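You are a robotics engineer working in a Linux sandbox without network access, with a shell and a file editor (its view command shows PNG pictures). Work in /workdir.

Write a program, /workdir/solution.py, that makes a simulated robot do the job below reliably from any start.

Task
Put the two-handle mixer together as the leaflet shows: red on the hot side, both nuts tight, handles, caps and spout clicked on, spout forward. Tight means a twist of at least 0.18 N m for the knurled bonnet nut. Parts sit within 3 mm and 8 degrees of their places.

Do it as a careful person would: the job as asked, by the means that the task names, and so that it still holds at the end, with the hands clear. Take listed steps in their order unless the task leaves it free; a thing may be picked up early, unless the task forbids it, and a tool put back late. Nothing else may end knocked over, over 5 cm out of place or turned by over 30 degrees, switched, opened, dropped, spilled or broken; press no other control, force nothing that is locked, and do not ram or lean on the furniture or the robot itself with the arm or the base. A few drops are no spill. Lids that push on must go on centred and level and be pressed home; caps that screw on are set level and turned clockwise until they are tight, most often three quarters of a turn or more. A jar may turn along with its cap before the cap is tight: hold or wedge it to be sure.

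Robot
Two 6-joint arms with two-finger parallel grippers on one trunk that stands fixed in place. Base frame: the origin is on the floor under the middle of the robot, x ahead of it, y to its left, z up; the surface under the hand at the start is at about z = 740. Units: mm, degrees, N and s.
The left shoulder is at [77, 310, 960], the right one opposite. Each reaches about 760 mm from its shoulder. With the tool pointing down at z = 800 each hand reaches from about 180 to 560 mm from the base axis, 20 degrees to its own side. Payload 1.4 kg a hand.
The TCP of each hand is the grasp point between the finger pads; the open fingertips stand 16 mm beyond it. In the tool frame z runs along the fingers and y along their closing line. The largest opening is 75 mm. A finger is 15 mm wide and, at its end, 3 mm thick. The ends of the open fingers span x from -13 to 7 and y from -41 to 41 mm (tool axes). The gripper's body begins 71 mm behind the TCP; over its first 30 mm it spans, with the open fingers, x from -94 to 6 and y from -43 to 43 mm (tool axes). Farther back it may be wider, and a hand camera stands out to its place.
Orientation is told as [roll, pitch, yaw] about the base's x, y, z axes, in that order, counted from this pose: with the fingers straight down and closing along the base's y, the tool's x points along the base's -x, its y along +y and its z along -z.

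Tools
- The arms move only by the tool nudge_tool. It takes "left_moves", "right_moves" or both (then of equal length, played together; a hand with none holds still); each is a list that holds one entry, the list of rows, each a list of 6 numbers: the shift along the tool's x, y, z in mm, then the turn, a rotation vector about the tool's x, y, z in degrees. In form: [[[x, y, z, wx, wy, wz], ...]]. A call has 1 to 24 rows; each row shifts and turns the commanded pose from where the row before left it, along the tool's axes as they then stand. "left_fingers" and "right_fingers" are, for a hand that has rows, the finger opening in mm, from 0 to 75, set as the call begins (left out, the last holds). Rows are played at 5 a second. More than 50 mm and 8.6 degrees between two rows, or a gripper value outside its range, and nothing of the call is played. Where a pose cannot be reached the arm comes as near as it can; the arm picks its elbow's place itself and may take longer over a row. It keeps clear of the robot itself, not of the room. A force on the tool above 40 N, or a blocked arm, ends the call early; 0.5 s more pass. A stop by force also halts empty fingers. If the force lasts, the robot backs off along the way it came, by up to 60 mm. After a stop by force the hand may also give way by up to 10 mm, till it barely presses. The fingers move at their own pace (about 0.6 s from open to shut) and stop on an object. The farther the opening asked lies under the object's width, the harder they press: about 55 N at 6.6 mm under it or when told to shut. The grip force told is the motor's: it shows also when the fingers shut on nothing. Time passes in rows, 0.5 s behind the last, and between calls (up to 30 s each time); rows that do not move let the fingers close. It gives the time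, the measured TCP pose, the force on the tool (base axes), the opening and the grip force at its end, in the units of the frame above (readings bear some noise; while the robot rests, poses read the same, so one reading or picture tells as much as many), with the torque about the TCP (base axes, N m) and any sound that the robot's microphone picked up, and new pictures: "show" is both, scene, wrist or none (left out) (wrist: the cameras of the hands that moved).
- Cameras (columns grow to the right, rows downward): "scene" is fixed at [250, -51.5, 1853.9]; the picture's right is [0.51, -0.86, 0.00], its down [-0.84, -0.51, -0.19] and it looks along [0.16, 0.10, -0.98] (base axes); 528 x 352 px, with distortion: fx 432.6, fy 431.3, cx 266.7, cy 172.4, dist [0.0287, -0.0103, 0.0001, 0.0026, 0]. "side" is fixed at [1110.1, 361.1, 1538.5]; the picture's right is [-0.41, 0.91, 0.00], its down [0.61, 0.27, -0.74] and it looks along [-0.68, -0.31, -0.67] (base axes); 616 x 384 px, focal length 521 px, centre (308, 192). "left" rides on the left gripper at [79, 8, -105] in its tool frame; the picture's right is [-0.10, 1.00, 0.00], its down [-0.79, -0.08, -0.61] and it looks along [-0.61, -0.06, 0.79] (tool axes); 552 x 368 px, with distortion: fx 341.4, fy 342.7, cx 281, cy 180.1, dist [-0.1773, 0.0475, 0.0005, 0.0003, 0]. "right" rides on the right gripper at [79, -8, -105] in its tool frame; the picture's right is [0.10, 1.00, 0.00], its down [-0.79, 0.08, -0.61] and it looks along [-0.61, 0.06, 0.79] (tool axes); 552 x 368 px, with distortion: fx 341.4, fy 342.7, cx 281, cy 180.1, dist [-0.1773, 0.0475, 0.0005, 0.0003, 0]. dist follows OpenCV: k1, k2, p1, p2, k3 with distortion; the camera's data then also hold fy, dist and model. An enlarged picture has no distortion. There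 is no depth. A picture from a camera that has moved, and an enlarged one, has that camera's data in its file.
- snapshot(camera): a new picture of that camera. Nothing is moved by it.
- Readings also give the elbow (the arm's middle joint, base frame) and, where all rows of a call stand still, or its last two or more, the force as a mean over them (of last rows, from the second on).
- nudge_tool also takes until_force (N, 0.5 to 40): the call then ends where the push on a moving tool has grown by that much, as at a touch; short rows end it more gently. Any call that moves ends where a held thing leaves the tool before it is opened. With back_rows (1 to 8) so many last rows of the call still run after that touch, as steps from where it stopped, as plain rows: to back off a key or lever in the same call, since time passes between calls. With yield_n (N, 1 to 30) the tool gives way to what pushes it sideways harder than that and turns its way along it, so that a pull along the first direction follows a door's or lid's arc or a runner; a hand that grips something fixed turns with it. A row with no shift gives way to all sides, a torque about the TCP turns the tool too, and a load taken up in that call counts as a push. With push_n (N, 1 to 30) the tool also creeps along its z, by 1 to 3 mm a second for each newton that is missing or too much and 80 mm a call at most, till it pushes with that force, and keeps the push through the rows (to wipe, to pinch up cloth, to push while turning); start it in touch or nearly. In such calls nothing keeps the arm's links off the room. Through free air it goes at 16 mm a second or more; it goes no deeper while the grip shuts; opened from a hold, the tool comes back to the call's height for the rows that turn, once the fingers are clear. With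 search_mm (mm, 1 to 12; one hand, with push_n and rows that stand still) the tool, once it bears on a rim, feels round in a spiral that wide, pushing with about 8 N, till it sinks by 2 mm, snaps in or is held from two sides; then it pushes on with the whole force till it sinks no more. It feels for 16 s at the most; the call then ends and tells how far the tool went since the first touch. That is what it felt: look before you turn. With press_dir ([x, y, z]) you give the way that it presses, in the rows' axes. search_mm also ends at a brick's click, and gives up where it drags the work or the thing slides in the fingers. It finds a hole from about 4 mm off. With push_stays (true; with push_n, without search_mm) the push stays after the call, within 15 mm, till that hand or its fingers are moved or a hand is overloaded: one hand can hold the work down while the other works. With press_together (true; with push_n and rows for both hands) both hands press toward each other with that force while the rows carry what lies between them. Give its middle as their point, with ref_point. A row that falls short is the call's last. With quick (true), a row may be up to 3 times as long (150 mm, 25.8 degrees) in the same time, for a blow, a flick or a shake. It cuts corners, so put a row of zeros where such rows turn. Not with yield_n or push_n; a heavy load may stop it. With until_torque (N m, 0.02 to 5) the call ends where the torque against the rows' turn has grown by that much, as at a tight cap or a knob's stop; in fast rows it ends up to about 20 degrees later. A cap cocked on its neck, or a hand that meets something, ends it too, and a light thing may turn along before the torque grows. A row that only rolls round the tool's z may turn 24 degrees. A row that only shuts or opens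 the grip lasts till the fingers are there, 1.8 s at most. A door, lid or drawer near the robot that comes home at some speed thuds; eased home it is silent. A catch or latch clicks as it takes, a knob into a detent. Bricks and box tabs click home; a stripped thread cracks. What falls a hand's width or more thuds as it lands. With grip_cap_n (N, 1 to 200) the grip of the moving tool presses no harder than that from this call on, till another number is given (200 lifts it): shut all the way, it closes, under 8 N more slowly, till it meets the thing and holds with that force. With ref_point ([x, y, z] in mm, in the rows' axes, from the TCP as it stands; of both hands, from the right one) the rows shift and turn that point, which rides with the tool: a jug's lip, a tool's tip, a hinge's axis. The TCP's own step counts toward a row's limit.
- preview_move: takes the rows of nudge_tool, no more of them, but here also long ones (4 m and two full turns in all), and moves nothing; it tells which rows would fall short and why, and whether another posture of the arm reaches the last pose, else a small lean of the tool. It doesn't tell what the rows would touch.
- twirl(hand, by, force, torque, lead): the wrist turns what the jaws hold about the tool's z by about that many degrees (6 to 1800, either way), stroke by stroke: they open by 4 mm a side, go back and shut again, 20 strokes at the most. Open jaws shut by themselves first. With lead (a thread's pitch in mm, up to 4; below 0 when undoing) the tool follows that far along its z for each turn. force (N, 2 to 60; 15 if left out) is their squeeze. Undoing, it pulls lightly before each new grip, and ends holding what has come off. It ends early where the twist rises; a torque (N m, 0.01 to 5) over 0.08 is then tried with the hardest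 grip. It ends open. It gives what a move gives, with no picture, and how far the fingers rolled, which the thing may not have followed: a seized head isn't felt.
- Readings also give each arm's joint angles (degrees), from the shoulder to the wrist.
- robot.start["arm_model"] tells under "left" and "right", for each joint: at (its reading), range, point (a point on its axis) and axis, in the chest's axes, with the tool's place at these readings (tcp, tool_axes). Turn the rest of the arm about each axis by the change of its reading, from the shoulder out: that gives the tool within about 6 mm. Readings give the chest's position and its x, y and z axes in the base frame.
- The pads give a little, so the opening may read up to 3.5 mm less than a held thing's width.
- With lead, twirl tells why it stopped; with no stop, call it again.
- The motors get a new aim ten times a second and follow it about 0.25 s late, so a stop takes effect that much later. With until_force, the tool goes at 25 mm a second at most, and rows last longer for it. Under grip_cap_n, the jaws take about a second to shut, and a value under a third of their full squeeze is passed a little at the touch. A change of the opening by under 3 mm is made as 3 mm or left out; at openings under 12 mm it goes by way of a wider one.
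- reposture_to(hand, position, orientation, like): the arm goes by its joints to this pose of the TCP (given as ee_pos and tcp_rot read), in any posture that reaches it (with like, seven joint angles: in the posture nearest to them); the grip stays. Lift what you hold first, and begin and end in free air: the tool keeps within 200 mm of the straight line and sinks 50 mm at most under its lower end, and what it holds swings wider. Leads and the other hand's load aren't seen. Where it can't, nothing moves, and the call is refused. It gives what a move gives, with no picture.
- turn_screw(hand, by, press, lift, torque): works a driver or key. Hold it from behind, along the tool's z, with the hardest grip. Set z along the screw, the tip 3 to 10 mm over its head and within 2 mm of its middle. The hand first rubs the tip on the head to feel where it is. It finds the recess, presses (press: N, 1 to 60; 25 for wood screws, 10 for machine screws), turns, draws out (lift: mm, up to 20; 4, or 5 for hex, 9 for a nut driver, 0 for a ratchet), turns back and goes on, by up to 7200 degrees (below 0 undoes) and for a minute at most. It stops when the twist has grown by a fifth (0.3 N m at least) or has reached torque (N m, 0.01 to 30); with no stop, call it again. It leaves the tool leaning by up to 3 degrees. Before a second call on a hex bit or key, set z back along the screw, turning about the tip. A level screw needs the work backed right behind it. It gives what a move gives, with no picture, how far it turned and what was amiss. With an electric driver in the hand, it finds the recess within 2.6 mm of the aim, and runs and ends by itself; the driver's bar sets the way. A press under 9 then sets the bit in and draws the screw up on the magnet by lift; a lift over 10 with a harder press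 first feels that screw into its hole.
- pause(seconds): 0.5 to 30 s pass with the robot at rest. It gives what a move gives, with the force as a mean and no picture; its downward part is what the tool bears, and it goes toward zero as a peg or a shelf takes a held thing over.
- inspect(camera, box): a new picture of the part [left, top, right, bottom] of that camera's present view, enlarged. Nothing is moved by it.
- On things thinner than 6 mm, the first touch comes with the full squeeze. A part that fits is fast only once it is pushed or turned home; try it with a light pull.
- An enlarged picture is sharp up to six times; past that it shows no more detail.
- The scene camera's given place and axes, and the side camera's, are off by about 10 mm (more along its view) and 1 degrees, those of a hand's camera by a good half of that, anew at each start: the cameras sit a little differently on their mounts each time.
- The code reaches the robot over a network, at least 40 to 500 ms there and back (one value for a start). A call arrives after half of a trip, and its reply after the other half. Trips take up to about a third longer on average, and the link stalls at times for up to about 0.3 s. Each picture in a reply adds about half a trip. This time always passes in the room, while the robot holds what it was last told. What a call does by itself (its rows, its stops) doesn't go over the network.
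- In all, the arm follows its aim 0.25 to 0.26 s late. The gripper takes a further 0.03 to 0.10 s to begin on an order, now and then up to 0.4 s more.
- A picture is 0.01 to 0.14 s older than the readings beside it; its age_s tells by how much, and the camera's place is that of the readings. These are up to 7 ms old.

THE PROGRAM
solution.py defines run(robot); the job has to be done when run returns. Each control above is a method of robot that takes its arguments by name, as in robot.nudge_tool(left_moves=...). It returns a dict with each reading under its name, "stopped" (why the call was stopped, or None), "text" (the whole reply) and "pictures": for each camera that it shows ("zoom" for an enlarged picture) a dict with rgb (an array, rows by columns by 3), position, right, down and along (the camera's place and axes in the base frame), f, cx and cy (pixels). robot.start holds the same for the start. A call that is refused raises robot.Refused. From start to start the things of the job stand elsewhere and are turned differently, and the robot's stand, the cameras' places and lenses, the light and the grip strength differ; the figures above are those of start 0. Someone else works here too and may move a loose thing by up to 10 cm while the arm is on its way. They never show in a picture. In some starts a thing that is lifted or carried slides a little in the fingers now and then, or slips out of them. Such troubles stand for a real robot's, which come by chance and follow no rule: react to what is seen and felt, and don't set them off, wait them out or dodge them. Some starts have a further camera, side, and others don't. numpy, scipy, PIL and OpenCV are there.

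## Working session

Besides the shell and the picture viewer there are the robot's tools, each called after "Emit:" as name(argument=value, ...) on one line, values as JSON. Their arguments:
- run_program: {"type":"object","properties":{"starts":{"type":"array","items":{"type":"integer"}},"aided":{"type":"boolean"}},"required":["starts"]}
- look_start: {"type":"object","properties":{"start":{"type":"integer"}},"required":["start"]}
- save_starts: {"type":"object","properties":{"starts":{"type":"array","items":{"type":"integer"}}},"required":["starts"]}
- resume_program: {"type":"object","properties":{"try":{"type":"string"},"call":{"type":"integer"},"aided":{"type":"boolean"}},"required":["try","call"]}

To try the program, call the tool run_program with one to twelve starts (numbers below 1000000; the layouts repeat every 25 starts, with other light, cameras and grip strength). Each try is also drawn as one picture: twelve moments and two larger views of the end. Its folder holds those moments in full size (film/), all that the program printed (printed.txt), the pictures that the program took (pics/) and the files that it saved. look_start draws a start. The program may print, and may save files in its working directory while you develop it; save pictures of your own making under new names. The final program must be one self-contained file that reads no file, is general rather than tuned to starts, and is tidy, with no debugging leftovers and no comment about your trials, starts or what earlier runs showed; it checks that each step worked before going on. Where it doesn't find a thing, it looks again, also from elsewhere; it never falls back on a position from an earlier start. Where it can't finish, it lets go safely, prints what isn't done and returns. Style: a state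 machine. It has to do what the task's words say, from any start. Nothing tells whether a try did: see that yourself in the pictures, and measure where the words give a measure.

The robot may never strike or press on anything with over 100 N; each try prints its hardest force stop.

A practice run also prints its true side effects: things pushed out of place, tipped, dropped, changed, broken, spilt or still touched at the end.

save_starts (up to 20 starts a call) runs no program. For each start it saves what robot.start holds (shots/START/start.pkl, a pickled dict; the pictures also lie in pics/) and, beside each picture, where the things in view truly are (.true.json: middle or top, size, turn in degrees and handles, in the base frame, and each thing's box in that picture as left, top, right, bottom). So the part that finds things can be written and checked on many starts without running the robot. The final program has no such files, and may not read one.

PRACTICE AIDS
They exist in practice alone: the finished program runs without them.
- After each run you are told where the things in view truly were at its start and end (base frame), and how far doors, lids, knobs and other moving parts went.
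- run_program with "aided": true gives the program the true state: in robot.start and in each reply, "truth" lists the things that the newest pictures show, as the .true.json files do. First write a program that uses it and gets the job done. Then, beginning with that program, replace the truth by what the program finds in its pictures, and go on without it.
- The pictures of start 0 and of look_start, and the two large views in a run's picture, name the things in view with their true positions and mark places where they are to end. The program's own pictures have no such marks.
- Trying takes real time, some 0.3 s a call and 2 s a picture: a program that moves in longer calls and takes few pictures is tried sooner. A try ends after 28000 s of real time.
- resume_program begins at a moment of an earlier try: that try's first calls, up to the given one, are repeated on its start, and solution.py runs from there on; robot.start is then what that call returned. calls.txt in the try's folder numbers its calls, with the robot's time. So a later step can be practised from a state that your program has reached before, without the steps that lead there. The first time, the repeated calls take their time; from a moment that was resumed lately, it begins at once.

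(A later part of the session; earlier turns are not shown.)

View /workdir/runs/042_start52/film.png

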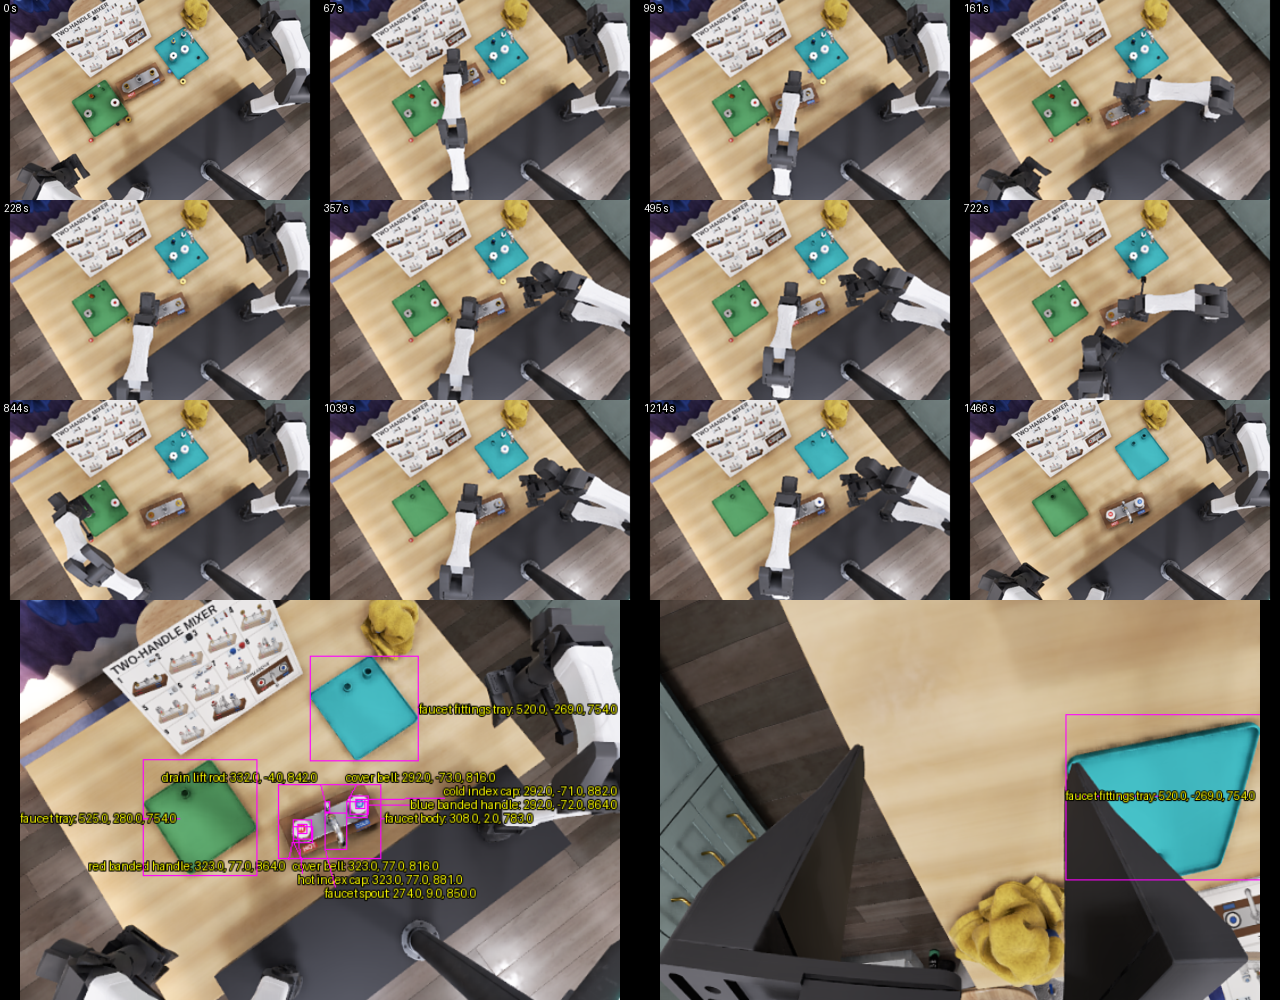

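```bash
cd /workdir; wc -l src/*.py; cat src/i_parts.py
```

```text
   161 src/a_geometry.py
   245 src/b_shapes.py
   155 src/c_vision.py
   135 src/d_belief.py
   179 src/e_arm.py
   204 src/f_bench.py
   224 src/g_survey.py
   140 src/gs_search.py
   122 src/h_body.py
   442 src/i_parts.py
   170 src/j_job.py
  2177 total


# ---------------------------------------------------------------- taking parts and setting them down


@dataclass
class Kind:
    tips: tuple         # how high up the part the fingertips hold it, the usual height first,
    waist: float        # and how high when it has fallen over
    width: float        # its width there
    squeeze: float
    lean: float         # the lean of the hand that suits it
    lift: float         # the rise that frees it from its holder
    entry: float        # its foot's height over the table where it meets its partner,
    rest: float         # where the hand can lower it to,
    home: float         # and where it is in place
    partner: str = ""   # the part that it goes onto, if not the body
    fastening: str = ""


KINDS = {
    "seat": Kind((5, 7.5), 7, 16.2, 8, 5, 15, 86, 81, 52),
    "cartridge": Kind((35,), 38, 11.4, 200, 25, 35, 86, 62, 62),
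    "nut": Kind((6, 10), 10, 32.4, 55, 0, 15, 124, 83, 78, "cartridge", "screw"),
    "bell": Kind((30, 38), 28, 45, 30, 15, 15, 124, 52, 52, "cartridge"),
    "handle": Kind((12, 22), 20, 43.4, 200, 10, 15, 124, 109, 108, "cartridge", "press"),
    "cap": Kind((10, 12), 11, 22, 200, 5, 15, 139, 133, 132.5, "handle", "press"),
    "spout": Kind((52,), 60, 16.4, 200, 25, 50, 76.5, 53, 52, "", "press"),
    "rod": Kind((87,), 91, 13.6, 30, 25, 50, 73, 52, 52),
}
LONG = ("cartridge", "spout", "rod")          # these go in with the hand at a slant, too
LOW_LEANS = np.linspace(-37, 45, 11)          # the leans at which the fingertips can reach the table
DETOUR = -65                                  # what a grasp is worth if the part must be set down and taken anew
SLIDING = np.array([0.2, 4, 4, 8, 1.5, 3])    # how a part can slide between the pads


@dataclass
class Grasp:
    arm: Arm
    yaw: float
    lean: float
    tip: float
    gap: float
    direct: bool    # whether the part can be put in as it is then held


class Handler:
    """Takes a part, however it lies, and sets it down again."""

    def __init__(self, surveyor, name):
        self.surveyor, self.bench, self.name, self.kind = surveyor, surveyor.bench, name, KINDS[kind_of(name)]
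        self.grasp, self.arm, self.axes, self.slack = None, None, np.eye(3), 0.0
        self.tried = []

    @property
    def part(self):
        return self.bench.things.get(self.name)

    @property
    def held(self):
        return self.kind.width - 4.5 < self.arm.gap < self.kind.width + 2.5 + self.slack

    @property
    def carrying(self):
        return bool(self.part) and self.arm is not None and self.part.parent is self.arm

    def sliding(self, sigmas):
        return about(self.grasp.tip * UP, sigmas, self.axes)

    def hold(self, T, yaw, lean, tip):
        """The hand's pose for the part at T. A leaning hand goes a little farther, for its pads narrow toward their ends."""
        if tilt(T) < UPRIGHT:
            return shift(*rot((0, 0, yaw)) @ (0.1 * max(lean - 20, 0), 0, 3 * math.sin(math.radians(lean)) - 1)) @ grasp_pose(T, tip, yaw, lean)
        if tilt(T) < 180 - UPRIGHT:
            yaw += wrap(2 * (bearing(T[:3, 2]) - yaw)) / 2
        hand = grasp_pose(T, tip, yaw, lean) @ shift(z=np.clip(self.kind.width / 5, 2.5, 8))
        sunk = apply(T, self.part.shape.skin)[:, 2].min() + 1 - apply(hand, FINGER[0])[:, 2].min()
        return shift(z=max(sunk, 0)) @ hand

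    def cornered(self, T):
        """The tray in whose corner a seat stands so deep that no finger gets in beside it, or None."""
        trays = [self.bench.things[colour] for colour in SOCKETS.keys() & self.bench.things.keys() if kind_of(self.name) == "seat"]
        return next((tray for tray in trays if np.abs(np.abs((inverse(tray.T) @ T)[:2, 3]) - (98, 108)).max() < 10), None)

    def ways_round(self, arm, T):
        """The yaws, leans, heights and spare openings at which fingers can close on the part at T."""
        yaws, tray = 15 * round(arm.facing(T[:3, 3]) / 15) + np.arange(-90, 91, 15), self.cornered(T)
        if tilt(T) > UPRIGHT:
            return yaws if tilt(T) > 180 - UPRIGHT else bearing(T[:3, 2]) + np.array([0, 180]), LOW_LEANS, [self.kind.waist], (24, 15)
        if tray:    # across the corner, both fingertips ride on the rim
            outward = tray.T[:2, :2] @ np.sign((inverse(tray.T) @ T)[:2, 3])
            return [bearing(outward), bearing(-outward)], range(0, 51, 5), [5.7], [12]
        return [bearing(T[:3, 1])] if self.name == "spout" else yaws, range(0, 51, 5), self.kind.tips, (22, 14, 8)

    def steadiest(self, grip):
        """The lean at which the part, held by grip, is best set down, and how far it is then from resting."""
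        goal = RESTS[kind_of(self.name)][0]
        return min((round(abs(tilt(pose(aim(0, lean), (0, 0, 0)) @ inverse(grip)) - goal)), abs(lean), lean)
                   for lean in np.arange(LOW_LEANS[0], LOW_LEANS[-1] + 1, 2))[::2]

    def placing(self, arm, grip):
        """What a grip is worth for what the part is taken for."""
        raise NotImplementedError

    def choose_grasp(self):
        """The grasp that suits both the taking and what follows: putting the part in, or first setting it down."""
        bench, kind, T = self.bench, self.kind, self.part.T
        standing, options, best = tilt(T) < UPRIGHT, [], (-np.inf, None)
        ignore = (self.part, standing and self.cornered(T))
        for arm in bench.arms.values():
            yaws, leans, tips, spares = self.ways_round(arm, T)
            for lean, tip in itertools.product(leans, tips):
                after = None
                for yaw in yaws:
                    hold = self.hold(T, yaw, lean, tip)
                    room = min(arm.room(each) for each in (hold, shift(z=kind.lift) @ hold, hold @ shift(z=-45)))
                    if room < 8:
                        continue
                    if after is None or not standing:
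                        grip = inverse(T) @ hold
                        after = self.placing(arm, grip), DETOUR - self.steadiest(grip)[0]
                    alike = sum(old.arm is arm and old.tip == tip and abs(wrap(old.yaw - yaw)) < 20 for old in self.tried)
                    worth = max(after) + 0.2 * min(room, 25) - 0.05 * abs(wrap(yaw - arm.facing(T[:3, 3]))) - 4 * alike**2
                    off = abs(lean - kind.lean)
                    worth -= 0.25 * off + 0.02 * max(off - 15, 0) ** 2 + 8 * (tip != tips[0]) if standing else 0.15 * abs(lean)
                    options += [(worth + 0.25 * spare, Grasp(arm, yaw, lean, tip, min(kind.width + spare, 75), after[0] > after[1]))
                                for spare in spares]
        for worth, grasp in sorted(options, key=lambda option: -option[0]):
            if worth > best[0]:
                hold, gap = self.hold(T, grasp.yaw, grasp.lean, grasp.tip), grasp.gap
                stages = [(30, gap), (12, gap), (0, gap), (0, (gap + kind.width) / 2), (0, kind.width)]
                clear = min(bench.clearance(grasp.arm, [hold @ shift(z=-back)], opening, ignore, False)[0] for back, opening in stages)
                if self.name == "spout" and not standing:
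                    clear = min(clear, 3 + hand_shape(round(kind.width + 3), grasp.arm.side).distance(apply(inverse(hold), self.part.skin)).min())
                worth += 2 * min(clear - 7, 0) + 8 * min(clear - 2.5, 0) + 30 * min(clear, 0)
                if worth > best[0]:
                    best = worth, grasp
                    dbg('   option', round(worth), grasp.arm.name, round(grasp.yaw), grasp.lean, grasp.tip, grasp.gap, grasp.direct, round(clear, 1))
        if not best[1]:
            raise Trouble(f"the {self.name} is out of reach")
        return best[1]

    def grip(self, grasp):
        part, kind, arm = self.part, self.kind, grasp.arm
        self.grasp, self.arm, self.slack = grasp, arm, 5.0 * (tilt(part.T) > UPRIGHT)
        self.tried.append(grasp)
        self.bench.close_in(arm, part, lambda: self.hold(part.T, grasp.yaw, grasp.lean, grasp.tip), grasp.gap)
        arm.stay(7, fingers=0, grip_cap_n=kind.squeeze)
        dbg('shut', arm.gap, arm.value('gripper_force'))
        if not self.held or arm.gap > kind.width + 0.9 + self.slack:
            raise Trouble(f"the fingers did not close cleanly on the {self.name}")
        # Shutting has centred the part and squared it to the pads.
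        T = inverse(arm.T) @ part.T
        spin = bearing(-T[1, :3])
        self.axes = rot((0, 0, 90 * round(spin / 90) if self.name == "spout" else 0))
        R = T[:3, :3] @ rot((0, 0, spin))
        R = rot(np.degrees(np.cross(R[:, 0], (0, -1, 0)))) @ R @ self.axes.T
        middle = apply(T, grasp.tip * UP) * (1, 0, 1)
        part.put(arm, pose(R, middle - grasp.tip * R[:, 2]), self.sliding([0.2, 1.2, 1.2, 3, 0.7, 2]))

    def lift(self, height):
        """Draws the part straight up."""
        arm, start, point = self.arm, self.arm.T, self.part.local[:3, 3]
        for rise in np.linspace(0, height, 4)[1:]:
            stopped = arm.move(shift(z=rise) @ start, step=4)["stopped"]
            dbg('lift', rise, arm.miss(shift(z=rise) @ start, point), arm.value('contact_force'))
            if stopped or not self.held:
                self.part.hand_over(None, np.zeros(6))
                raise Trouble(f"the {self.name} does not come along")
            if tilt(self.part.T) < UPRIGHT:
                arm.trim(shift(z=rise) @ start, point, 0.5)

    def slanting(self, T):
        """The hand's pose that takes a lying part from as near its top as the table allows."""
        return self.hold(T, bearing(T[:3, 2]) + 180, LOW_LEANS[-1], self.kind.waist)

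    def free_spot(self):
        """The hand's pose that stands the part, as upright as can be, where there is room to take it anew."""
        bench, arm, part = self.bench, self.arm, self.part
        lean, options, best = self.steadiest(inverse(part.local))[1], [], (-np.inf, None)
        T = pose(aim(0, lean), (0, 0, 0)) @ part.local
        lies = tilt(T) > 60
        takers = [each for each in bench.arms.values() if lies and self.placing(each, inverse(T) @ self.slanting(T)) > DETOUR + 20]
        for x, y, aside in itertools.product(range(230, 481, 25), range(-400, 401, 25), range(-90, 91, 30)):
            T = pose(aim(arm.facing((x, y)) + aside, lean), (x, y, TABLE + 15))
            if arm.room(T) > 15:
                away = length(T[:2, 3] - arm.linkage.foot[:2])
                options.append((-0.02 * length(T[:3, 3] - arm.T[:3, 3]) - 0.04 * abs(away - 330) + 0.1 * abs(aside), T))
        for worth, T in sorted(options, key=lambda option: -option[0]):
            skin = apply(T @ part.local, part.shape.skin)
            ground = self.surveyor.footing(skin.mean(0)[:2], 0)[0]
            T = shift(z=ground - skin[:, 2].min()) @ T
            poses = [T, T @ shift(z=-25)] + [self.slanting(T @ part.local)] * lies
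            worth -= 60 * (lies and all(each.room(poses[-1] @ shift(z=-40)) < 15 for each in takers or bench.arms.values()))
            if worth > best[0] and ground < TABLE + 10 and arm.room(T) > 10:
                clear = min(bench.clearance(arm, poses, 75, floor=False).min(), bench.clearance(arm, [T], floor=False, load=part)[0])
                if clear > 5 and worth + 2 * (clear - 30) > best[0]:
                    best = worth + 2 * (clear - 30), T
        if best[1] is None:
            raise Trouble(f"there is no room to set the {self.name} down")
        dbg('spot', best[1][:3, 3].round(), 'lean', lean, 'worth', best[0], 'tilt', tilt(best[1] @ part.local))
        return best[1]

    def set_down(self):
        bench, arm, part = self.bench, self.arm, self.part
        bench.park(bench.other(arm))
        T = self.free_spot()
        bench.travel(arm, shift(z=30) @ T, rest=2)
        for height in (8, -1):
            arm.move(shift(z=height) @ T, step=4, rest=1)
            arm.settle(shift(z=height) @ T, TIP, 3, 1.5, 3)
        arm.stay(5, fingers=self.kind.width + 20)
        part.hand_over(None, np.zeros(6))
        back = arm.T @ shift(z=-25)
        arm.move(back, back, shift(z=40) @ back, step=6)


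# ---------------------------------------------------------------- putting parts in

PROBES = [(0, 0), (0, 0), (0, 1.3), (0, -1.3), (1.2, 0), (-1.2, 0), (0, 2.6), (0, -2.6)]


class Fitter(Handler):
    """One part on its way into the mixer."""

    def __init__(self, surveyor, name):
        super().__init__(surveyor, name)
        side, things = name.split()[0], self.bench.things
        self.site = WELLS.get(side, GUIDE if name == "rod" else (0, 0))
        self.body, self.partner = things["body"], things[f"{side} {self.kind.partner}"] if self.kind.partner else None
        self.watchers, self.turn, self.fast = [], 0.0, not self.kind.fastening
        self.empty_well = surveyor.brightness(self.site) if kind_of(name) == "seat" else 0

    def target(self, height, turn=0.0):
        """The part's pose on the axis that it goes onto."""
        if self.partner:
            return self.partner.T @ flat(0, 0, height - KINDS[self.kind.partner].home, turn)
        return self.body.T @ flat(*self.site, height, turn)

    def hand_at(self, height, aside=(0, 0)):
        return self.target(height, self.turn) @ shift(*aside) @ inverse(self.part.local)

    @property
    def height(self):
        return (inverse(self.target(0)) @ self.part.T)[2, 3]

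    def sits(self, top, across, degrees):
        """Whether the part stands on its axis, no higher than top."""
        T = inverse(self.body.T @ shift(*self.site)) @ self.part.T
        return self.kind.home - 4 < T[2, 3] < top and length(T[:2, 3]) < across and tilt(T) < degrees

    @property
    def askew(self):
        return self.name == "spout" and abs(bearing((inverse(self.body.T) @ self.part.T)[:3, 0])) > 6

    @property
    def in_place(self):
        return self.fast and not self.askew and self.sits(self.kind.home + 2.5, 2.5, 6)

    def sunk(self):
        """Whether the part is a seat that has gone into its well, which the black rubber darkens."""
        return self.empty_well > 0 and self.surveyor.brightness(self.site) < 0.75 * self.empty_well

    def best_turn(self, arm, grip):
        """What it is worth, and how the part is best turned, to put it in when held by grip."""
        kind, best = self.kind, (-np.inf, 0.0)
        around = [thing for thing in self.bench.things.values() if thing is self.part or thing is self.body
                  or thing.parent is self.body and length(thing.local[:2, 3] - self.site) < 10]
        options = []
        for turn in (0, -44, 44, -51, 51, -58, 58) if self.name == "spout" else range(-180, 180, 10):
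            holds = [self.target(height, turn) @ grip for height in (kind.entry + 15, kind.rest)]
            twisted = abs(wrap(bearing(holds[0][:3, 1]) - 90 - arm.facing(holds[0][:3, 3])))
            room = min(arm.room(T) for T in holds) if twisted < 100 and holds[0][2, 2] < -0.5 else 0
            if room > 8:
                options.append((0.2 * min(room, 30) - 0.05 * twisted - 20 * (self.name == "spout" and turn != 0), turn, holds))
        for worth, turn, holds in sorted(options, key=lambda option: -option[0]):
            if worth > best[0]:
                clear = self.bench.clearance(arm, holds, kind.width + 8, around).min()
                best = max(best, (worth + 2 * min(clear - 8, 0) + 20 * min(clear, 0), turn))
        return best

    def placing(self, arm, grip):
        suits = kind_of(self.name) in LONG or tilt(self.part.T) < UPRIGHT and 180 - tilt(grip) < (28 if kind_of(self.name) == "seat" else 55)
        return self.best_turn(arm, grip)[0] if suits else -np.inf

    def fetch(self):
        on_site = self.sits(self.kind.entry, 10, UPRIGHT)
        self.grip(self.choose_grasp())
        self.lift(self.kind.entry + 10 - self.height if on_site else self.kind.lift)

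    def take_up(self):
        """Takes hold of a part that has already gone in, to finish it."""
        self.grip(self.choose_grasp())
        self.watchers, self.bench.link.heard = [self.arm], ""
        self.turn = 0.0 if self.name == "spout" else bearing((inverse(self.target(0)) @ self.part.T)[:3, 0])
        self.arm.move(self.hand_at(self.height), step=4, turn=4, rest=2)

    def look(self):
        """Learns from close pictures how the part lies in the fingers and where it has to go."""
        bench, kind = self.bench, self.kind
        site = apply(self.target(0), np.r_[circle(18, kind.entry - 25), circle(18, kind.entry)])
        pictures = [arm.camera.close_up(np.r_[self.part.skin, site]) for arm in self.watchers]
        placed = sum(bench.see(pictures, thing) for thing in (self.body, self.partner) if thing)
        seen = any(bench.see(pictures, self.part, self.sliding(SLIDING * more), 0.22) for more in (1, 2.5))
        if not (seen and placed and self.held):
            raise Trouble(f"the {self.name} is not to be seen over its place")

    def offer(self):
        """Carries the part to just above its place, where the free hand's camera watches from the side."""
        bench, arm, above = self.bench, self.arm, self.kind.entry + 15
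        self.turn = self.best_turn(arm, inverse(self.part.local))[1]
        bench.travel(arm, self.hand_at(above), rest=1)
        way_in = apply(self.target(self.kind.entry), np.outer((0, 5, 10, 20, 40), UP))
        side_view = bench.watch(bench.other(arm), way_in, (self.part, self.body, self.partner), range(-120, -34, 5), (40, 30, 20))
        if not bench.see([arm.camera.picture()] + ([side_view] if side_view else []), self.body, self.body.slid(8)):
            raise Trouble("the body is not where it was")
        self.watchers = [arm] + ([bench.other(arm)] if side_view else [])
        self.look()

    def lower(self, aside):
        """Lets the part down till it rests on something."""
        arm, kind, height = self.arm, self.kind, self.height
        while height > self.height - 9 and height > kind.rest - 14 and "snap" not in self.bench.link.heard:
            height -= 6 if kind.rest + 6 < self.height < kind.entry - 6 else 3
            stopped = arm.move(self.hand_at(height, aside), step=3)["stopped"]
            dbg('lower %.1f' % height, (inverse(self.target(0, self.turn)) @ self.part.T)[:3, 3].round(1), arm.value('contact_force'))
            if stopped or not self.held:
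                raise Trouble(f"the {self.name} was stopped or lost on its way in")
            there, foot = self.hand_at(self.height, aside), self.part.local[:3, 3]
            if self.height > height + 5 and length(arm.miss(there, foot)) > 3:
                return
            if self.height < height + 6:
                arm.trim(there, foot, 0.4)

    def insert(self):
        arm, kind, above = self.arm, self.kind, self.kind.entry + 4
        self.bench.link.heard = ""
        for aside in PROBES:
            arm.move(self.hand_at(above, aside), step=4, rest=1)
            self.bench.link.wait()
            self.look()
            arm.move(self.hand_at(above, aside), step=4, rest=1)
            arm.settle(self.hand_at(above, aside), self.part.local[:3, 3], 0.45)
            lag = arm.lag.copy()
            self.lower(aside)
            if self.height < kind.rest + min(3, 0.6 * (kind.entry - kind.rest)) or "snap" in self.bench.link.heard:
                return
            above, arm.lag = self.height + 6, lag
        raise Trouble(f"the {self.name} does not go in")

    def press(self):
        """Pushes straight down, harder and harder, till the part snaps on."""
        arm, link, point = self.arm, self.bench.link, self.part.T[:3, 3]
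        T, arm.lag = arm.T, np.zeros(6)
        for force in range(8, 54, 3):
            if "snap" in link.heard or arm.value("contact_force")[2] > 37:
                break
            stopped = arm.move(T, push=np.array([0, 0, -force, 0, 0, 0]), point=point, step=4, rest=1)["stopped"]
            dbg('press', force, arm.miss(T, TIP), arm.value('contact_force'))
            if stopped or not self.held:
                break
        arm.move(T, step=6)
        return "snap" in link.heard

    def screw(self):
        """Runs the nut down in half turns of the upright hand, and pulls it tight."""
        arm, kind = self.arm, self.kind
        facing, turned = arm.facing(self.target(0)[:3, 3]), 0.0

        def hand(yaw, low=0.0):
            return grasp_pose(self.target(max(kind.rest - turned * 1.5 / 360, kind.home) - low), kind.tips[0], yaw, 0)

        def arc(first, last, low=0.0):
            return [arm.command_for(hand(yaw, low)) for yaw in np.linspace(first, last, int(abs(last - first) / 8.2) + 2)[1:]]

        def yaw_now():
            return facing + wrap(bearing(arm.T[:3, 1]) - 90 - facing)

        self.let_go(52)
        arm.move(hand(yaw_now()), step=6)
        arm.drive(arc(yaw_now(), facing - 50) + arc(facing - 50, facing - 80))
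        free = [arm.value("wrist_torque")[2]]    # what the wrist reads when it turns that way against nothing
        dbg('free', free)
        for _ in range(12):
            arm.drive(arc(yaw_now(), facing + 88))
            arm.settle(hand(facing + 88), TIP, 1.0, 1.5, 4)
            arm.stay(5, fingers=0, grip_cap_n=kind.squeeze)
            if not self.held:
                raise Trouble(f"the fingers missed the {self.name}")
            first, tight = yaw_now(), False
            arm.move(hand(first, 3))
            stopped = arm.drive(arc(facing + 88, facing - 80, 3), until_torque=0.2)["stopped"]
            dbg('stroke', round(first - yaw_now()), arm.value("wrist_torque")[2], arm.miss(hand(yaw_now()), TIP), arm.gap)
            if stopped:
                yaw = yaw_now()
                for extra in np.arange(4, 25, 2.0):
                    arm.move(hand(yaw - extra, 2), rest=1)
                    dbg('extra', extra, round(yaw - yaw_now(), 1), arm.value("wrist_torque")[2])
                    tight = arm.value("wrist_torque")[2] - np.median(free) > 0.28
                    if tight or yaw_now() < facing - 100:
                        break
            else:
                free.append(arm.value("wrist_torque")[2])
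            turned += first - yaw_now()
            arm.move(hand(yaw_now()))
            arm.stay(3, fingers=52)
            if tight:
                dbg('tight', turned)
                return True
            arm.move(hand(yaw_now()), step=6)
        return False

    def fasten(self):
        if not self.fast:
            self.fast = self.screw() if self.kind.fastening == "screw" else self.press() or self.press()
        if not self.fast:
            raise Trouble(f"the {self.name} does not get fast")

    def mount(self):
        self.part.put(self.body, inverse(self.body.T) @ self.target(self.kind.home, self.turn), [0.3, 0.3, 0.3, 0.5, 0.5, 0.5])

    def let_go(self, gap):
        if self.carrying:
            self.arm.move(self.arm.T, step=4)
            self.arm.stay(4, fingers=gap)
            self.mount()

    def inspect(self):
        """Lets go, backs off, and looks whether the part is in its place."""
        bench, arm, part = self.bench, self.arm, self.part
        self.let_go(self.kind.width + 14)
        back = arm.T @ shift(z=-10)
        picture = arm.camera.picture(arm.move(back, back, shift(z=40) @ back, step=8, rest=3, show="wrist"))
        bench.see([picture], self.body, self.body.slid(8))
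        if kind_of(self.name) == "seat":
            return self.sunk()
        part.loosen([0.2, 0.2, 3, 1, 1, 4])
        pictures = [watcher.camera.close_up(part.skin, 45) for watcher in self.watchers]
        bench.see(pictures, self.body)
        seen = bench.see(pictures, part, np.array([2, 2, 8, 5, 5, 10]))
        dbg('INSPECT', self.name, seen, untwist(inverse(self.body.T @ flat(*self.site, self.kind.home)) @ part.T))
        return seen and self.in_place
```

```bash
cd /workdir; cat src/j_job.py; cat src/e_arm.py
```

```text
# ---------------------------------------------------------------- the job

VIEWS = [(0, 10, 300), (-40, 10, 260), (35, 30, 260), (-25, 30, 230), (40, 5, 250), (0, 0, 240)]


class Job:
    """The state machine: each state does one thing, checks it, and gives the next state."""

    def __init__(self, robot):
        self.robot, self.bench = robot, Bench(robot)
        self.surveyor, self.todo, self.tries = Surveyor(self.bench), list(STEPS), Counter()
        self.fitter, self.studied, self.last_seen = None, None, np.r_[WORKPLACE, TABLE]

    def run(self, state):
        while state:
            try:
                state = state()
            except (Trouble, self.robot.Refused) as trouble:
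                print(f"Trouble: {trouble}.")
                state = self.recover
        print("Not done: " + ", ".join(self.todo) + "." if self.todo else "The mixer is put together.")

    def worn_out(self, what, limit):
        """Counts one more try of something in the present step."""
        self.tries[what] += 1
        return self.tries[what] > limit

    @property
    def carrying(self):
        return bool(self.fitter) and self.fitter.carrying

    def begin(self):
        for arm in self.bench.arms.values():
            self.bench.see_fingers(arm, arm.camera.first)
        return self.survey

    def survey(self):
        if not self.todo:
            self.bench.park_both()
            return None
        self.surveyor.survey(self.todo[1:] if self.carrying else self.todo)
        hauler = Hauler(self.bench)
        if not self.carrying and (self.studied is None or hauler.ready and length(hauler.place - self.studied) > 80):
            return self.study
        if not hauler.ready:
            return self.haul
        if self.carrying:
            return self.offer
        self.fitter = self.fitter or Fitter(self.surveyor, self.todo[0])
        return self.search if self.todo[0] in self.surveyor.doubtful else self.fetch

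    def study(self):
        """Both hands look at the body from several sides, which shows the arms' errors."""
        bench, body = self.bench, self.bench.things["body"]
        for arm in bench.arms.values():
            bench.park(bench.other(arm))
            for yaw, lean, distance in VIEWS if self.studied is None else VIEWS[1:4]:
                choices = [(yaw * arm.side, more, distance) for more in range(lean, 50, 8)]
                picture = bench.view(arm, apply(body.T, 50 * UP), choices, 75)
                if picture:
                    bench.see([picture], body, body.slid(5))
        self.studied = Hauler(bench).place
        return self.survey

    def haul(self):
        hauler = Hauler(self.bench)
        if self.worn_out("haul", 10):
            return self.give_up
        if hauler.place[0] > 365:
            hauler.draw_near()
        else:
            hauler.square_up()
        return self.survey

    def search(self):
        """Finds the part when it is not where it stood: moved, fallen, or already in the mixer."""
        fitter, kind = self.fitter, self.fitter.kind
        if fitter.sunk():
            return self.advance
        on_site = [fitter.target(height, fitter.turn) for height in np.linspace(kind.home, kind.entry, 8)]
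        if not Searcher(self.surveyor, fitter.name, self.last_seen).find(on_site):
            if self.worn_out("search", 1):
                return self.give_up
            raise Trouble(f"the {fitter.name} is not to be seen")
        self.bench.park_both()
        if fitter.in_place:
            return self.advance
        return self.take_up if kind.fastening and fitter.sits(kind.rest + 3, 3.5, 8) else self.fetch

    def fetch(self):
        bench, fitter = self.bench, self.fitter
        if fitter.name not in self.surveyor.doubtful:
            bench.see([bench.scene.close_up(fitter.part.skin)], fitter.part, fitter.part.slid(3))
        self.surveyor.doubtful.add(fitter.name)
        self.tries["offer"], fitter.fast = 0, not fitter.kind.fastening
        fitter.fetch()
        return self.offer if fitter.grasp.direct else self.set_down

    def set_down(self):
        """Stands the part on the table, to take it anew with a better grasp."""
        if self.worn_out("set down", 8):
            return self.give_up
        self.fitter.set_down()
        self.last_seen = self.fitter.part.T[:3, 3]
        return self.survey

    def offer(self):
        if not self.fitter.grasp.direct or self.worn_out("offer", 2 + 2 * (kind_of(self.fitter.name) in LONG)):
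            return self.set_down
        self.fitter.offer()
        return self.insert

    def insert(self):
        self.fitter.insert()
        return self.check if self.fitter.askew else self.fasten

    def take_up(self):
        self.fitter.take_up()
        return self.fasten

    def fasten(self):
        self.fitter.fasten()
        return self.check

    def check(self):
        if not self.fitter.inspect():
            raise Trouble(f"the {self.fitter.name} is not seen to be in its place")
        return self.advance

    def advance(self):
        """Notes the part as done."""
        if kind_of(self.fitter.name) == "seat":
            self.bench.things.pop(self.fitter.name, None)
        elif self.fitter.part.parent is None:
            self.fitter.mount()
        self.surveyor.before.pop(self.todo.pop(0), None)
        self.fitter, self.tries = None, Counter()
        return self.survey

    def recover(self):
        """Gets both hands into free air, keeping a part that is still held."""
        bench, fitter = self.bench, self.fitter
        if self.worn_out("trouble", 9):
            return self.give_up
        if fitter and fitter.part:
            self.last_seen = fitter.part.T[:3, 3]
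            if fitter.carrying and not fitter.held:
                del bench.things[fitter.name]
        for arm in bench.arms.values():
            if bench.carried(arm):
                fitter.lift(max(fitter.kind.entry + 15 - fitter.height, 10) if fitter.sits(np.inf, 20, 45) else 20)
            else:
                bench.withdraw(arm)
        return self.survey

    def give_up(self):
        """Puts down what is held and takes the hands away, as far as that can be done."""
        bench = self.bench
        actions = [self.fitter.set_down] if self.carrying and self.fitter.held else []
        for action in actions + [partial(bench.withdraw, arm) for arm in bench.arms.values()] + [bench.park_both]:
            with suppress(Trouble, self.robot.Refused):
                action()
        return None


def run(robot):
    job = Job(robot)
    job.run(job.begin)

# ---------------------------------------------------------------- the robot


class Link:
    """Calls the robot and keeps its latest readings."""

    def __init__(self, robot):
        self.robot, self.readings, self.arms, self.heard = robot, dict(robot.start), [], ""

    def __call__(self, tool, **arguments):
        reply = getattr(self.robot, tool)(**arguments)
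        self.readings.update(reply)
        self.heard += f" {reply['heard']}" if reply.get("heard") else ""
        for arm in self.arms:
            arm.read()
        return reply

    def wait(self):
        """Waits till both arms have come to rest."""
        for _ in range(4):
            before = [arm.reading[:3, 3] for arm in self.arms]
            self("pause", seconds=0.5)
            if all(length(arm.reading[:3, 3] - place) < 0.35 for arm, place in zip(self.arms, before)):
                return


class Camera(Frame):
    def __init__(self, link, belief, name, arm, sigmas):
        data = link.readings["pictures"][name]
        U, _, V = np.linalg.svd(np.c_[data["right"], data["down"], data["along"]])
        T = pose(U @ V, data["position"])
        super().__init__(belief, arm, T if arm is None else inverse(arm.reading) @ T, sigmas)
        self.link, self.name, self.first = link, name, Picture(data, self)

    def picture(self, reply=None):
        """The picture that came with a reply, or else a new one."""
        if not reply or self.name not in reply.get("pictures", {}):
            reply = self.link("snapshot", camera=self.name)
        return Picture(reply["pictures"][self.name], self)

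    def enlarged(self, corner, size):
        corner = np.clip(corner, 0, self.first.size - size)
        reply = self.link("inspect", camera=self.name, box=[int(v) for v in (*corner, *(corner + size))])
        return Picture(reply["pictures"]["zoom"], self)

    def close_up(self, points, margin=12):
        """An enlarged picture of what lies round some points of the room."""
        pixels, whole = self.first.project(apply(inverse(self.T), points)), self.first.size
        size = whole * np.clip(((np.ptp(pixels, axis=0) + 2 * margin) / whole).max(), 0.17, 0.9)
        return self.enlarged((pixels.min(0) + pixels.max(0) - size) / 2, size)


class Arm:
    """An arm that is told true poses; the belief turns them into what its motors must read."""

    SAG = np.array([0, 0.05, 0.18, 0.45, 1.1, 0])         # degrees for each N m
    PLAY = np.array([0.04, 0.06, 0.08, 0.2, 0.2, 0.3])

    def __init__(self, link, belief, name):
        self.link, self.belief, self.name, self.side = link, belief, name, SIDES[name]
        self.linkage = Linkage(self.side, link.readings["chest position"][2])
        self.offsets = belief.add([1, 1, 1, 2, 2, 3])
        self.sag = belief.add([0, 0.04, 0.1, 0.25, 0.4, 0])
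        self.stand = belief.add([8, 8, 6])
        self.play = belief.add(self.PLAY)
        self.joints, self.lag, self.adrift = None, np.zeros(6), False
        self.read()
        self.command = self.reading
        self.camera = Camera(link, belief, name, self, [5.5, 5.5, 5.5, 0.4, 0.4, 0.4])
        link.arms.append(self)

    def value(self, key):
        return np.array(self.link.readings[f"{self.name}_{key}"], float)

    def read(self):
        self.reading = pose(Rotation.from_euler("xyz", self.value("tcp_rot"), degrees=True).as_matrix() @ DOWN, self.value("ee_pos"))
        joints = self.linkage.solve(self.reading)[0]
        if self.joints is not None:
            self.belief.fade(self.play, np.exp(-np.abs(joints - self.joints).max() / 25) * np.ones(6), self.PLAY)
        self.joints, self.load = joints, self.linkage.weight(joints)
        self.gap = float(self.value("finger_gap"))

    def bend(self, state, load):
        return state[self.offsets] + state[self.play] + (self.SAG + state[self.sag]) * load

    def at(self, state):
        return shift(*state[self.stand]) @ self.linkage.forward(self.joints + self.bend(state, self.load))[0]

    def depends(self):
        return {*self.offsets, *self.sag[1:5], *self.stand, *self.play}

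    @property
    def T(self):
        return self.at(self.belief.mean)

    def joints_for(self, T):
        joints = self.linkage.solve(shift(*-self.belief.mean[self.stand]) @ T)[0]
        return joints - self.bend(self.belief.mean, self.linkage.weight(joints))

    def room(self, T):
        """By how much a true pose stays within reach."""
        joints, room = self.linkage.solve(shift(*-self.belief.mean[self.stand]) @ T)
        joints = joints - self.belief.mean[self.offsets]
        return min(room, (joints - Linkage.LOW).min(), (Linkage.HIGH - joints).min())

    def facing(self, place):
        return bearing(np.asarray(place)[:2] - self.linkage.foot[:2])

    def command_for(self, T, push=None, point=None):
        """The command under which the hand stays at T while it exerts push (force, torque) at point."""
        joints = self.joints_for(T) + self.lag
        if push is not None:
            torques = self.linkage.jacobian(joints, T[:3, 3] if point is None else point) @ push
            joints = joints + torques * (1 / Linkage.STIFFNESS + self.SAG)
        return self.linkage.forward(joints)[0]

    def drive(self, commands, fingers=None, show=None, **options):
        """Plays commands, one a row. Gives the last reply; its "stopped" tells of any early end."""
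        for first in range(0, len(commands), 24):
            chunk = commands[first:first + 24]
            rows = [untwist(inverse(a) @ b).round(4).tolist() for a, b in zip([self.command] + chunk, chunk)]
            arguments = {f"{self.name}_moves": [rows], **options}
            if fingers is not None:
                arguments[f"{self.name}_fingers"] = float(np.clip(fingers, 0, 75))
            if show and first + 24 >= len(commands):
                arguments["show"] = show
            reply = self.link("nudge_tool", **arguments)
            self.command = chunk[-1]
            if not reply["stopped"] and "out of reach" in reply["text"]:
                reply["stopped"] = "out of reach"
            if reply["stopped"]:
                self.command, self.lag, self.adrift = self.reading, np.zeros(6), True
                break
        return reply

    def anchor(self):
        """Rows count from the commanded pose, which a stop leaves only roughly known. This sets it anew, in free air."""
        self.command, self.adrift = self.reading, False
        self.link("reposture_to", hand=self.name, position=self.value("ee_pos").tolist(),
                  orientation=self.value("tcp_rot").tolist(), like=self.value("joint angles").tolist())

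    def swing(self, A, B):
        """Some poses on the way from A to B along which all joints turn evenly, and so stay inside their limits."""
        stand = shift(*self.belief.mean[self.stand])
        a, b = (self.linkage.solve(inverse(stand) @ T)[0] for T in (A, B))
        return [stand @ self.linkage.forward(joints)[0] for joints in np.linspace(a, b, int(np.abs(b - a).max() / 20) + 2)[1:-1]] + [B]

    def move(self, *targets, step=25, turn=8, rest=0, push=None, point=None, **options):
        """Goes straight from pose to pose; a pose given twice is not cut short."""
        commands = [self.command]
        for T in targets:
            commands += between(commands[-1], self.command_for(T, push, point), step, turn)
        return self.drive(commands[1:] + [commands[-1]] * rest, **options)

    def stay(self, rows=3, **options):
        return self.drive([self.command] * rows, **options)

    def miss(self, T, point=(0, 0, 0)):
        """How far a point of the hand lies from where the pose T would put it."""
        return apply(self.T, point) - apply(T, point)

    def trim(self, T, point, gain):
        """Works off a small sideways miss with the wrist, which sticks less than the big joints."""
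        levers = 1000 * self.linkage.jacobian(self.joints, apply(self.reading, point))[3:5, :2]
        self.lag[3:5] -= gain * np.degrees(np.linalg.solve(levers.T, self.miss(T, point)[:2])).clip(-0.8, 0.8)

    def settle(self, T, point, across=0.5, upright=1.5, tries=8):
        """Works against the joints' friction till a point of the hand is where the pose T puts it."""
        for count in range(tries + 1):
            miss = self.miss(T, point)
            if length(miss[:2]) < across and abs(miss[2]) < upright or count == tries:
                dbg('settle', count, miss.round(1), self.lag.round(1))
                return miss
            if length(miss[:2]) < 3 and abs(miss[2]) < upright:
                self.trim(T, point, 0.9)
            else:
                self.lag = np.clip(self.lag + 0.7 * (self.joints_for(T) - self.joints), -2.5, 2.5)
            self.move(T, step=3, rest=1)
```

```bash
cd /workdir; ls runs | tail -15; grep -n "pop\|snap" runs/042_start52/log.txt | tail; echo; grep -n "STATE\|press\|INSPECT" runs/042_start52/log.txt | sed -n '1,400p' | grep -n -A14 -B3 "1002" | head -60; cat dev/b.sh; cat dev/tail.py; cat dev/chk.py
```

```text
040_start49
041_start24
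041_start5
041_start74
041_start99
042_start31
042_start33
042_start35
042_start51
042_start52
042_start61
042_start64
042_start65
042_start69
042_start73
534:   [816] nudge_tool: heard: snap
587:   [883] nudge_tool: heard: snap
640:   [946] nudge_tool: heard: snap
695:   [1010] nudge_tool: heard: snap
697:   [1011] nudge_tool: heard: pop
744:   [1085] nudge_tool: heard: snap

#!/bin/bash
# dev/b.sh [experiment.py] [run call]   -> development build
cd /workdir; cat src/*.py dev/tail.py > solution.py
[ -n "$1" ] && [ "$1" != "-" ] && cat "$1" >> solution.py
if [ -n "$2" ]; then python3 - "$2" "$3" >> solution.py <<'P'
import sys,base64,zlib
print('CALL0=%s\nCKPT=%r'%(sys.argv[2],base64.b64encode(zlib.compress(open(f'/workdir/runs/{sys.argv[1]}/ck{sys.argv[2]}.pkl','rb').read())).decode()))
P
fi
python3 -c "import ast;ast.parse(open('/workdir/solution.py').read())"

# ================================================================ development only
import resource,pickle,time,sys,os,base64,zlib
np.set_printoptions(precision=2,suppress=True,linewidth=200)
class Log:
    def __init__(s,robot):
        s.r=robot;s.log=[];s.start=robot.start;s.Refused=robot.Refused;s.n=globals().get('CALL0',0);s.t0=time.time()
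    def __getattr__(s,name):
        f=getattr(s.r,name)
        def g(**kw):
            r=f(**kw);s.n+=1
            if 'truth' in r: s.truth=r['truth']
            odd=[l for l in r['text'].split('\n') if l and not l.startswith(('clock','left_','right_','chest','left joints','right joints')) ] if name not in('inspect','snapshot') else []
            odd=[l for l in odd if 'picture' not in l.lower() and 'truth' not in l and 'stops so far' not in l]
            if odd: print('   [%d] %s:'%(s.n,name),' | '.join(odd)[:330])
            s.log.append((s.n,name,kw,{k:v for k,v in r.items() if k not in('pictures','text','truth')}))
            return r
        return g
LOG=None;VERBOSE=True
def dbg(*a): say('  ',*a)
def say(*a): print('%d'%LOG.n,*a,flush=True)
_locate=locate
def locate(picture,shape,expected,spread,blockers=(),**k):
    t=time.time();fit=_locate(picture,shape,expected,spread,blockers,**k);FITS.append((fit,blockers,expected,time.time()-t));return fit
FITS=[]
def overlay(picture,shape,T,blockers,name):
    im=cv2.resize(picture.raw,None,fx=1.5,fy=1.5,interpolation=cv2.INTER_CUBIC)
    for u in Outline(picture,shape,T,blockers).pixels: cv2.circle(im,tuple(int(v) for v in ((u+.5)*1.5-.5)*16),14,(255,0,255),-1,cv2.LINE_AA,4)
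    if picture.camera.parent: im=im[::-1,::-1]
    cv2.imwrite('v%04d_%s.jpg'%(LOG.n,name.replace(' ','_')),im[...,::-1])
_pinit=Picture.__init__
def pinit(s,data,camera): _pinit(s,data,camera);s.raw=np.ascontiguousarray(data['rgb']);s.data={k:v for k,v in data.items() if k!='rgb'};s.n=LOG.n
Picture.__init__=pinit
_fit=Bench.fit
def fit_(s,picture,thing,*a):
    globals()['SUR']=0;r=_fit(s,picture,thing,*a);TRIED.append('%s%s:%.2f%s'%(picture.camera.name[0],'z' if picture.focal[0]>500 else '',FITS[-1][0].score,'' if r and SUR<10 else '(%.0f%s)'%(SUR,'' if r else 'x')));return r
Bench.fit=fit_;TRIED=[]
_see=Bench.see
def see(s,pictures,thing,*a,**k):
    FITS.clear();TRIED.clear();before=thing.local;ok=_see(s,pictures,thing,*a,**k);n=len(pictures)
    if VERBOSE: say('  see',thing.name,'%.2f'%ok if ok else 'NO',' | '.join(' '.join(TRIED[i:i+n]) for i in range(0,len(TRIED),n)),'moved',untwist(inverse(before)@thing.local).round(1))
    for picture in pictures:
        T=inverse(picture.camera.T)@thing.T
        overlay(picture,thing.shape,T,s.blockers(picture,thing,T),picture.camera.name[0]+'_'+thing.name)
        with open('seen.pkl','ab') as f: pickle.dump(dict(n=picture.n,name=thing.name,ok=ok,score=ok,T=T,cam=picture.camera.T,data=picture.data,png=cv2.imencode('.jpg',picture.raw,[cv2.IMWRITE_JPEG_QUALITY,95])[1],
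            gap=picture.camera.parent.gap if picture.camera.parent else None,mount=picture.camera.local,parent=getattr(thing.parent,'name',None),others={n:t.T for n,t in s.things.items()}),f)
    return ok
Bench.see=see;SUR=0
_sur=Belief.surprise
def sur(s,*a): globals()['SUR']=_sur(s,*a);return SUR
Belief.surprise=sur
def state(arm,T=None,tag=''):
    W=arm.T;r=arm.link.readings
    say(tag,arm.name[0],'t',r['clock'],W[:3,3].round(1),'' if T is None else 'e %s %s'%((W[:3,3]-T[:3,3]).round(1),rotvec(W[:3,:3]@T[:3,:3].T).round(1)),'F',arm.value('contact_force'),'M',arm.value('wrist_torque'),'dq',(arm.linkage.solve(arm.command)[0]-arm.joints).round(1),'gap',arm.gap,arm.value('gripper_force'))
def truth(*names):
    for t in getattr(LOG,'truth',[]):
        if any(n in t['name'] for n in names): say('   truth',t['name'],t['centre'],t['yaw'],t['tilt'],t['foot_top_z'])
class _P(pickle.Pickler):
    def persistent_id(s,o):
        if o is LOG: return 'robot'
        if isinstance(o,Shape):
            for k,v in SHAPES.items():
                if v is o: return 'shape:'+k
        if isinstance(o,type) and o.__name__ in globals() and globals()[o.__name__] is o and o.__module__==Link.__module__: return 'class:'+o.__name__
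        if isinstance(o,np.ndarray) and o.dtype==np.float32 and o.ndim==3: return 'img:1:1'
        if isinstance(o,np.ndarray) and o.dtype==np.uint8 and o.ndim==3: return 'img:%d:%d'%o.shape[:2]
class _U(pickle.Unpickler):
    def persistent_load(s,p):
        k=p.split(':');return LOG if p=='robot' else SHAPES[k[1]] if k[0]=='shape' else globals()[k[1]] if k[0]=='class' else np.zeros((int(k[1]),int(k[2]),3),np.uint8)
def checkpoint(job,tag=''):
    with open('ck%d.pkl'%LOG.n,'wb') as f: _P(f).dump(job)
    say('==',tag)
def restore():
    import io
    job=_U(io.BytesIO(zlib.decompress(base64.b64decode(CKPT)))).load()
    b=getattr(job,'bench',job)
    b.things['body'].shape=BODY
    for c in ('green','teal'):
        if c in b.things: b.things[c].shape=tray_shape(c)
    if not isinstance(b.scene,Camera):
        b.link.heard=''
        for c,n in [(a.camera,a.name) for a in b.arms.values()]+[(b.scene,'scene')]:
            c.__class__=Camera;c.link=b.link;c.name=n;c.first=Picture(LOG.snapshot(camera=n)['pictures'][n],c)
    if getattr(job,'fitter',None): job.fitter.kind=KINDS[kind_of(job.fitter.name)]
    return job
def _wrap(name):
    f=getattr(Job,name)
    def g(s):
        s.next=name;s.bench.link.readings.pop('pictures',None)
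        checkpoint(s,'%s %s t=%.0f real=%.0f cpu=%.0f mem=%d'%(name.upper(),s.todo[:1],s.bench.link.readings['clock'],time.time()-LOG.t0,time.process_time(),resource.getrusage(0).ru_maxrss/1024))
        return f(s)
    setattr(Job,name,g)
for _n,_f in list(vars(Job).items()):
    if callable(_f) and _f.__code__.co_argcount==1 and not _n.startswith('_'): _wrap(_n)
_tiles=Surveyor.tiles
def tiles(s):
    r=_tiles(s);cv2.imwrite('p%04d.jpg'%LOG.n,Plan(r,15).image[::-1,::-1,::-1].astype(np.uint8));return r
Surveyor.tiles=tiles
def resume(R):
    job=restore();job.run(getattr(job,job.next))
_run=globals().get('run')
def run(robot):
    globals()['LOG']=Log(robot);out=sys.stdout
    class Tee:
        def write(s,t):
            open('log.txt','a').write(t)
        def flush(s): pass
    sys.stdout=Tee()
    try: (globals().get('main') or (resume if 'CKPT' in globals() else _run))(LOG)
    finally:
        sys.stdout=out;lines=open('log.txt').read().split('\n')
        print('\n'.join(l[:160] for l in lines if l.startswith(('Trouble','Not done','The mixer')))[-1500:])
        pickle.dump(LOG.log,open('log.pkl','wb'));print('calls',LOG.n,'real %.0f s cpu %.0f'%(time.time()-LOG.t0,time.process_time()))
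import sys,glob,re,pickle,numpy as np
for d in sorted(glob.glob('/workdir/runs/%s_*'%sys.argv[1])):
    txt=open(d+'/log.txt').read().split('\n');cur='';snaps=[];tq=[];wells=[];free=[];other=[]
    for i,l in enumerate(txt):
        m=re.search(r"== \w+ \['([^']*)'",l)
        if m: cur=m.group(1)
        h=re.search(r'heard: ([^|]*)',l)
        if h: (snaps if 'snap' in h.group(1) else other).append(cur.replace('hot ','h').replace('cold ','c')[:4]+('' if 'snap' in h.group(1) else ':'+h.group(1).strip()))
        if ' well ' in l: wells.append(round(float(l.split()[-1])))
        if ' free ' in l: free=[float(re.findall(r'-?\d+\.\d+',l)[-1])]
        if ' stroke ' in l: last=float(l.split()[3]);free.append(last)
        if ' extra ' in l: ex=float(l.split()[-1])
        if ' tight ' in l: tq.append('%.2f(free %.2f, %d deg)'%(ex,np.median(free[:-1]),float(l.split()[-1])))
    print(d.split('_')[-1],'snaps',snaps,'wells',wells,'torque',tq,other,re.findall(r'mem=(\d+)',' '.join(txt))[-1:])
```

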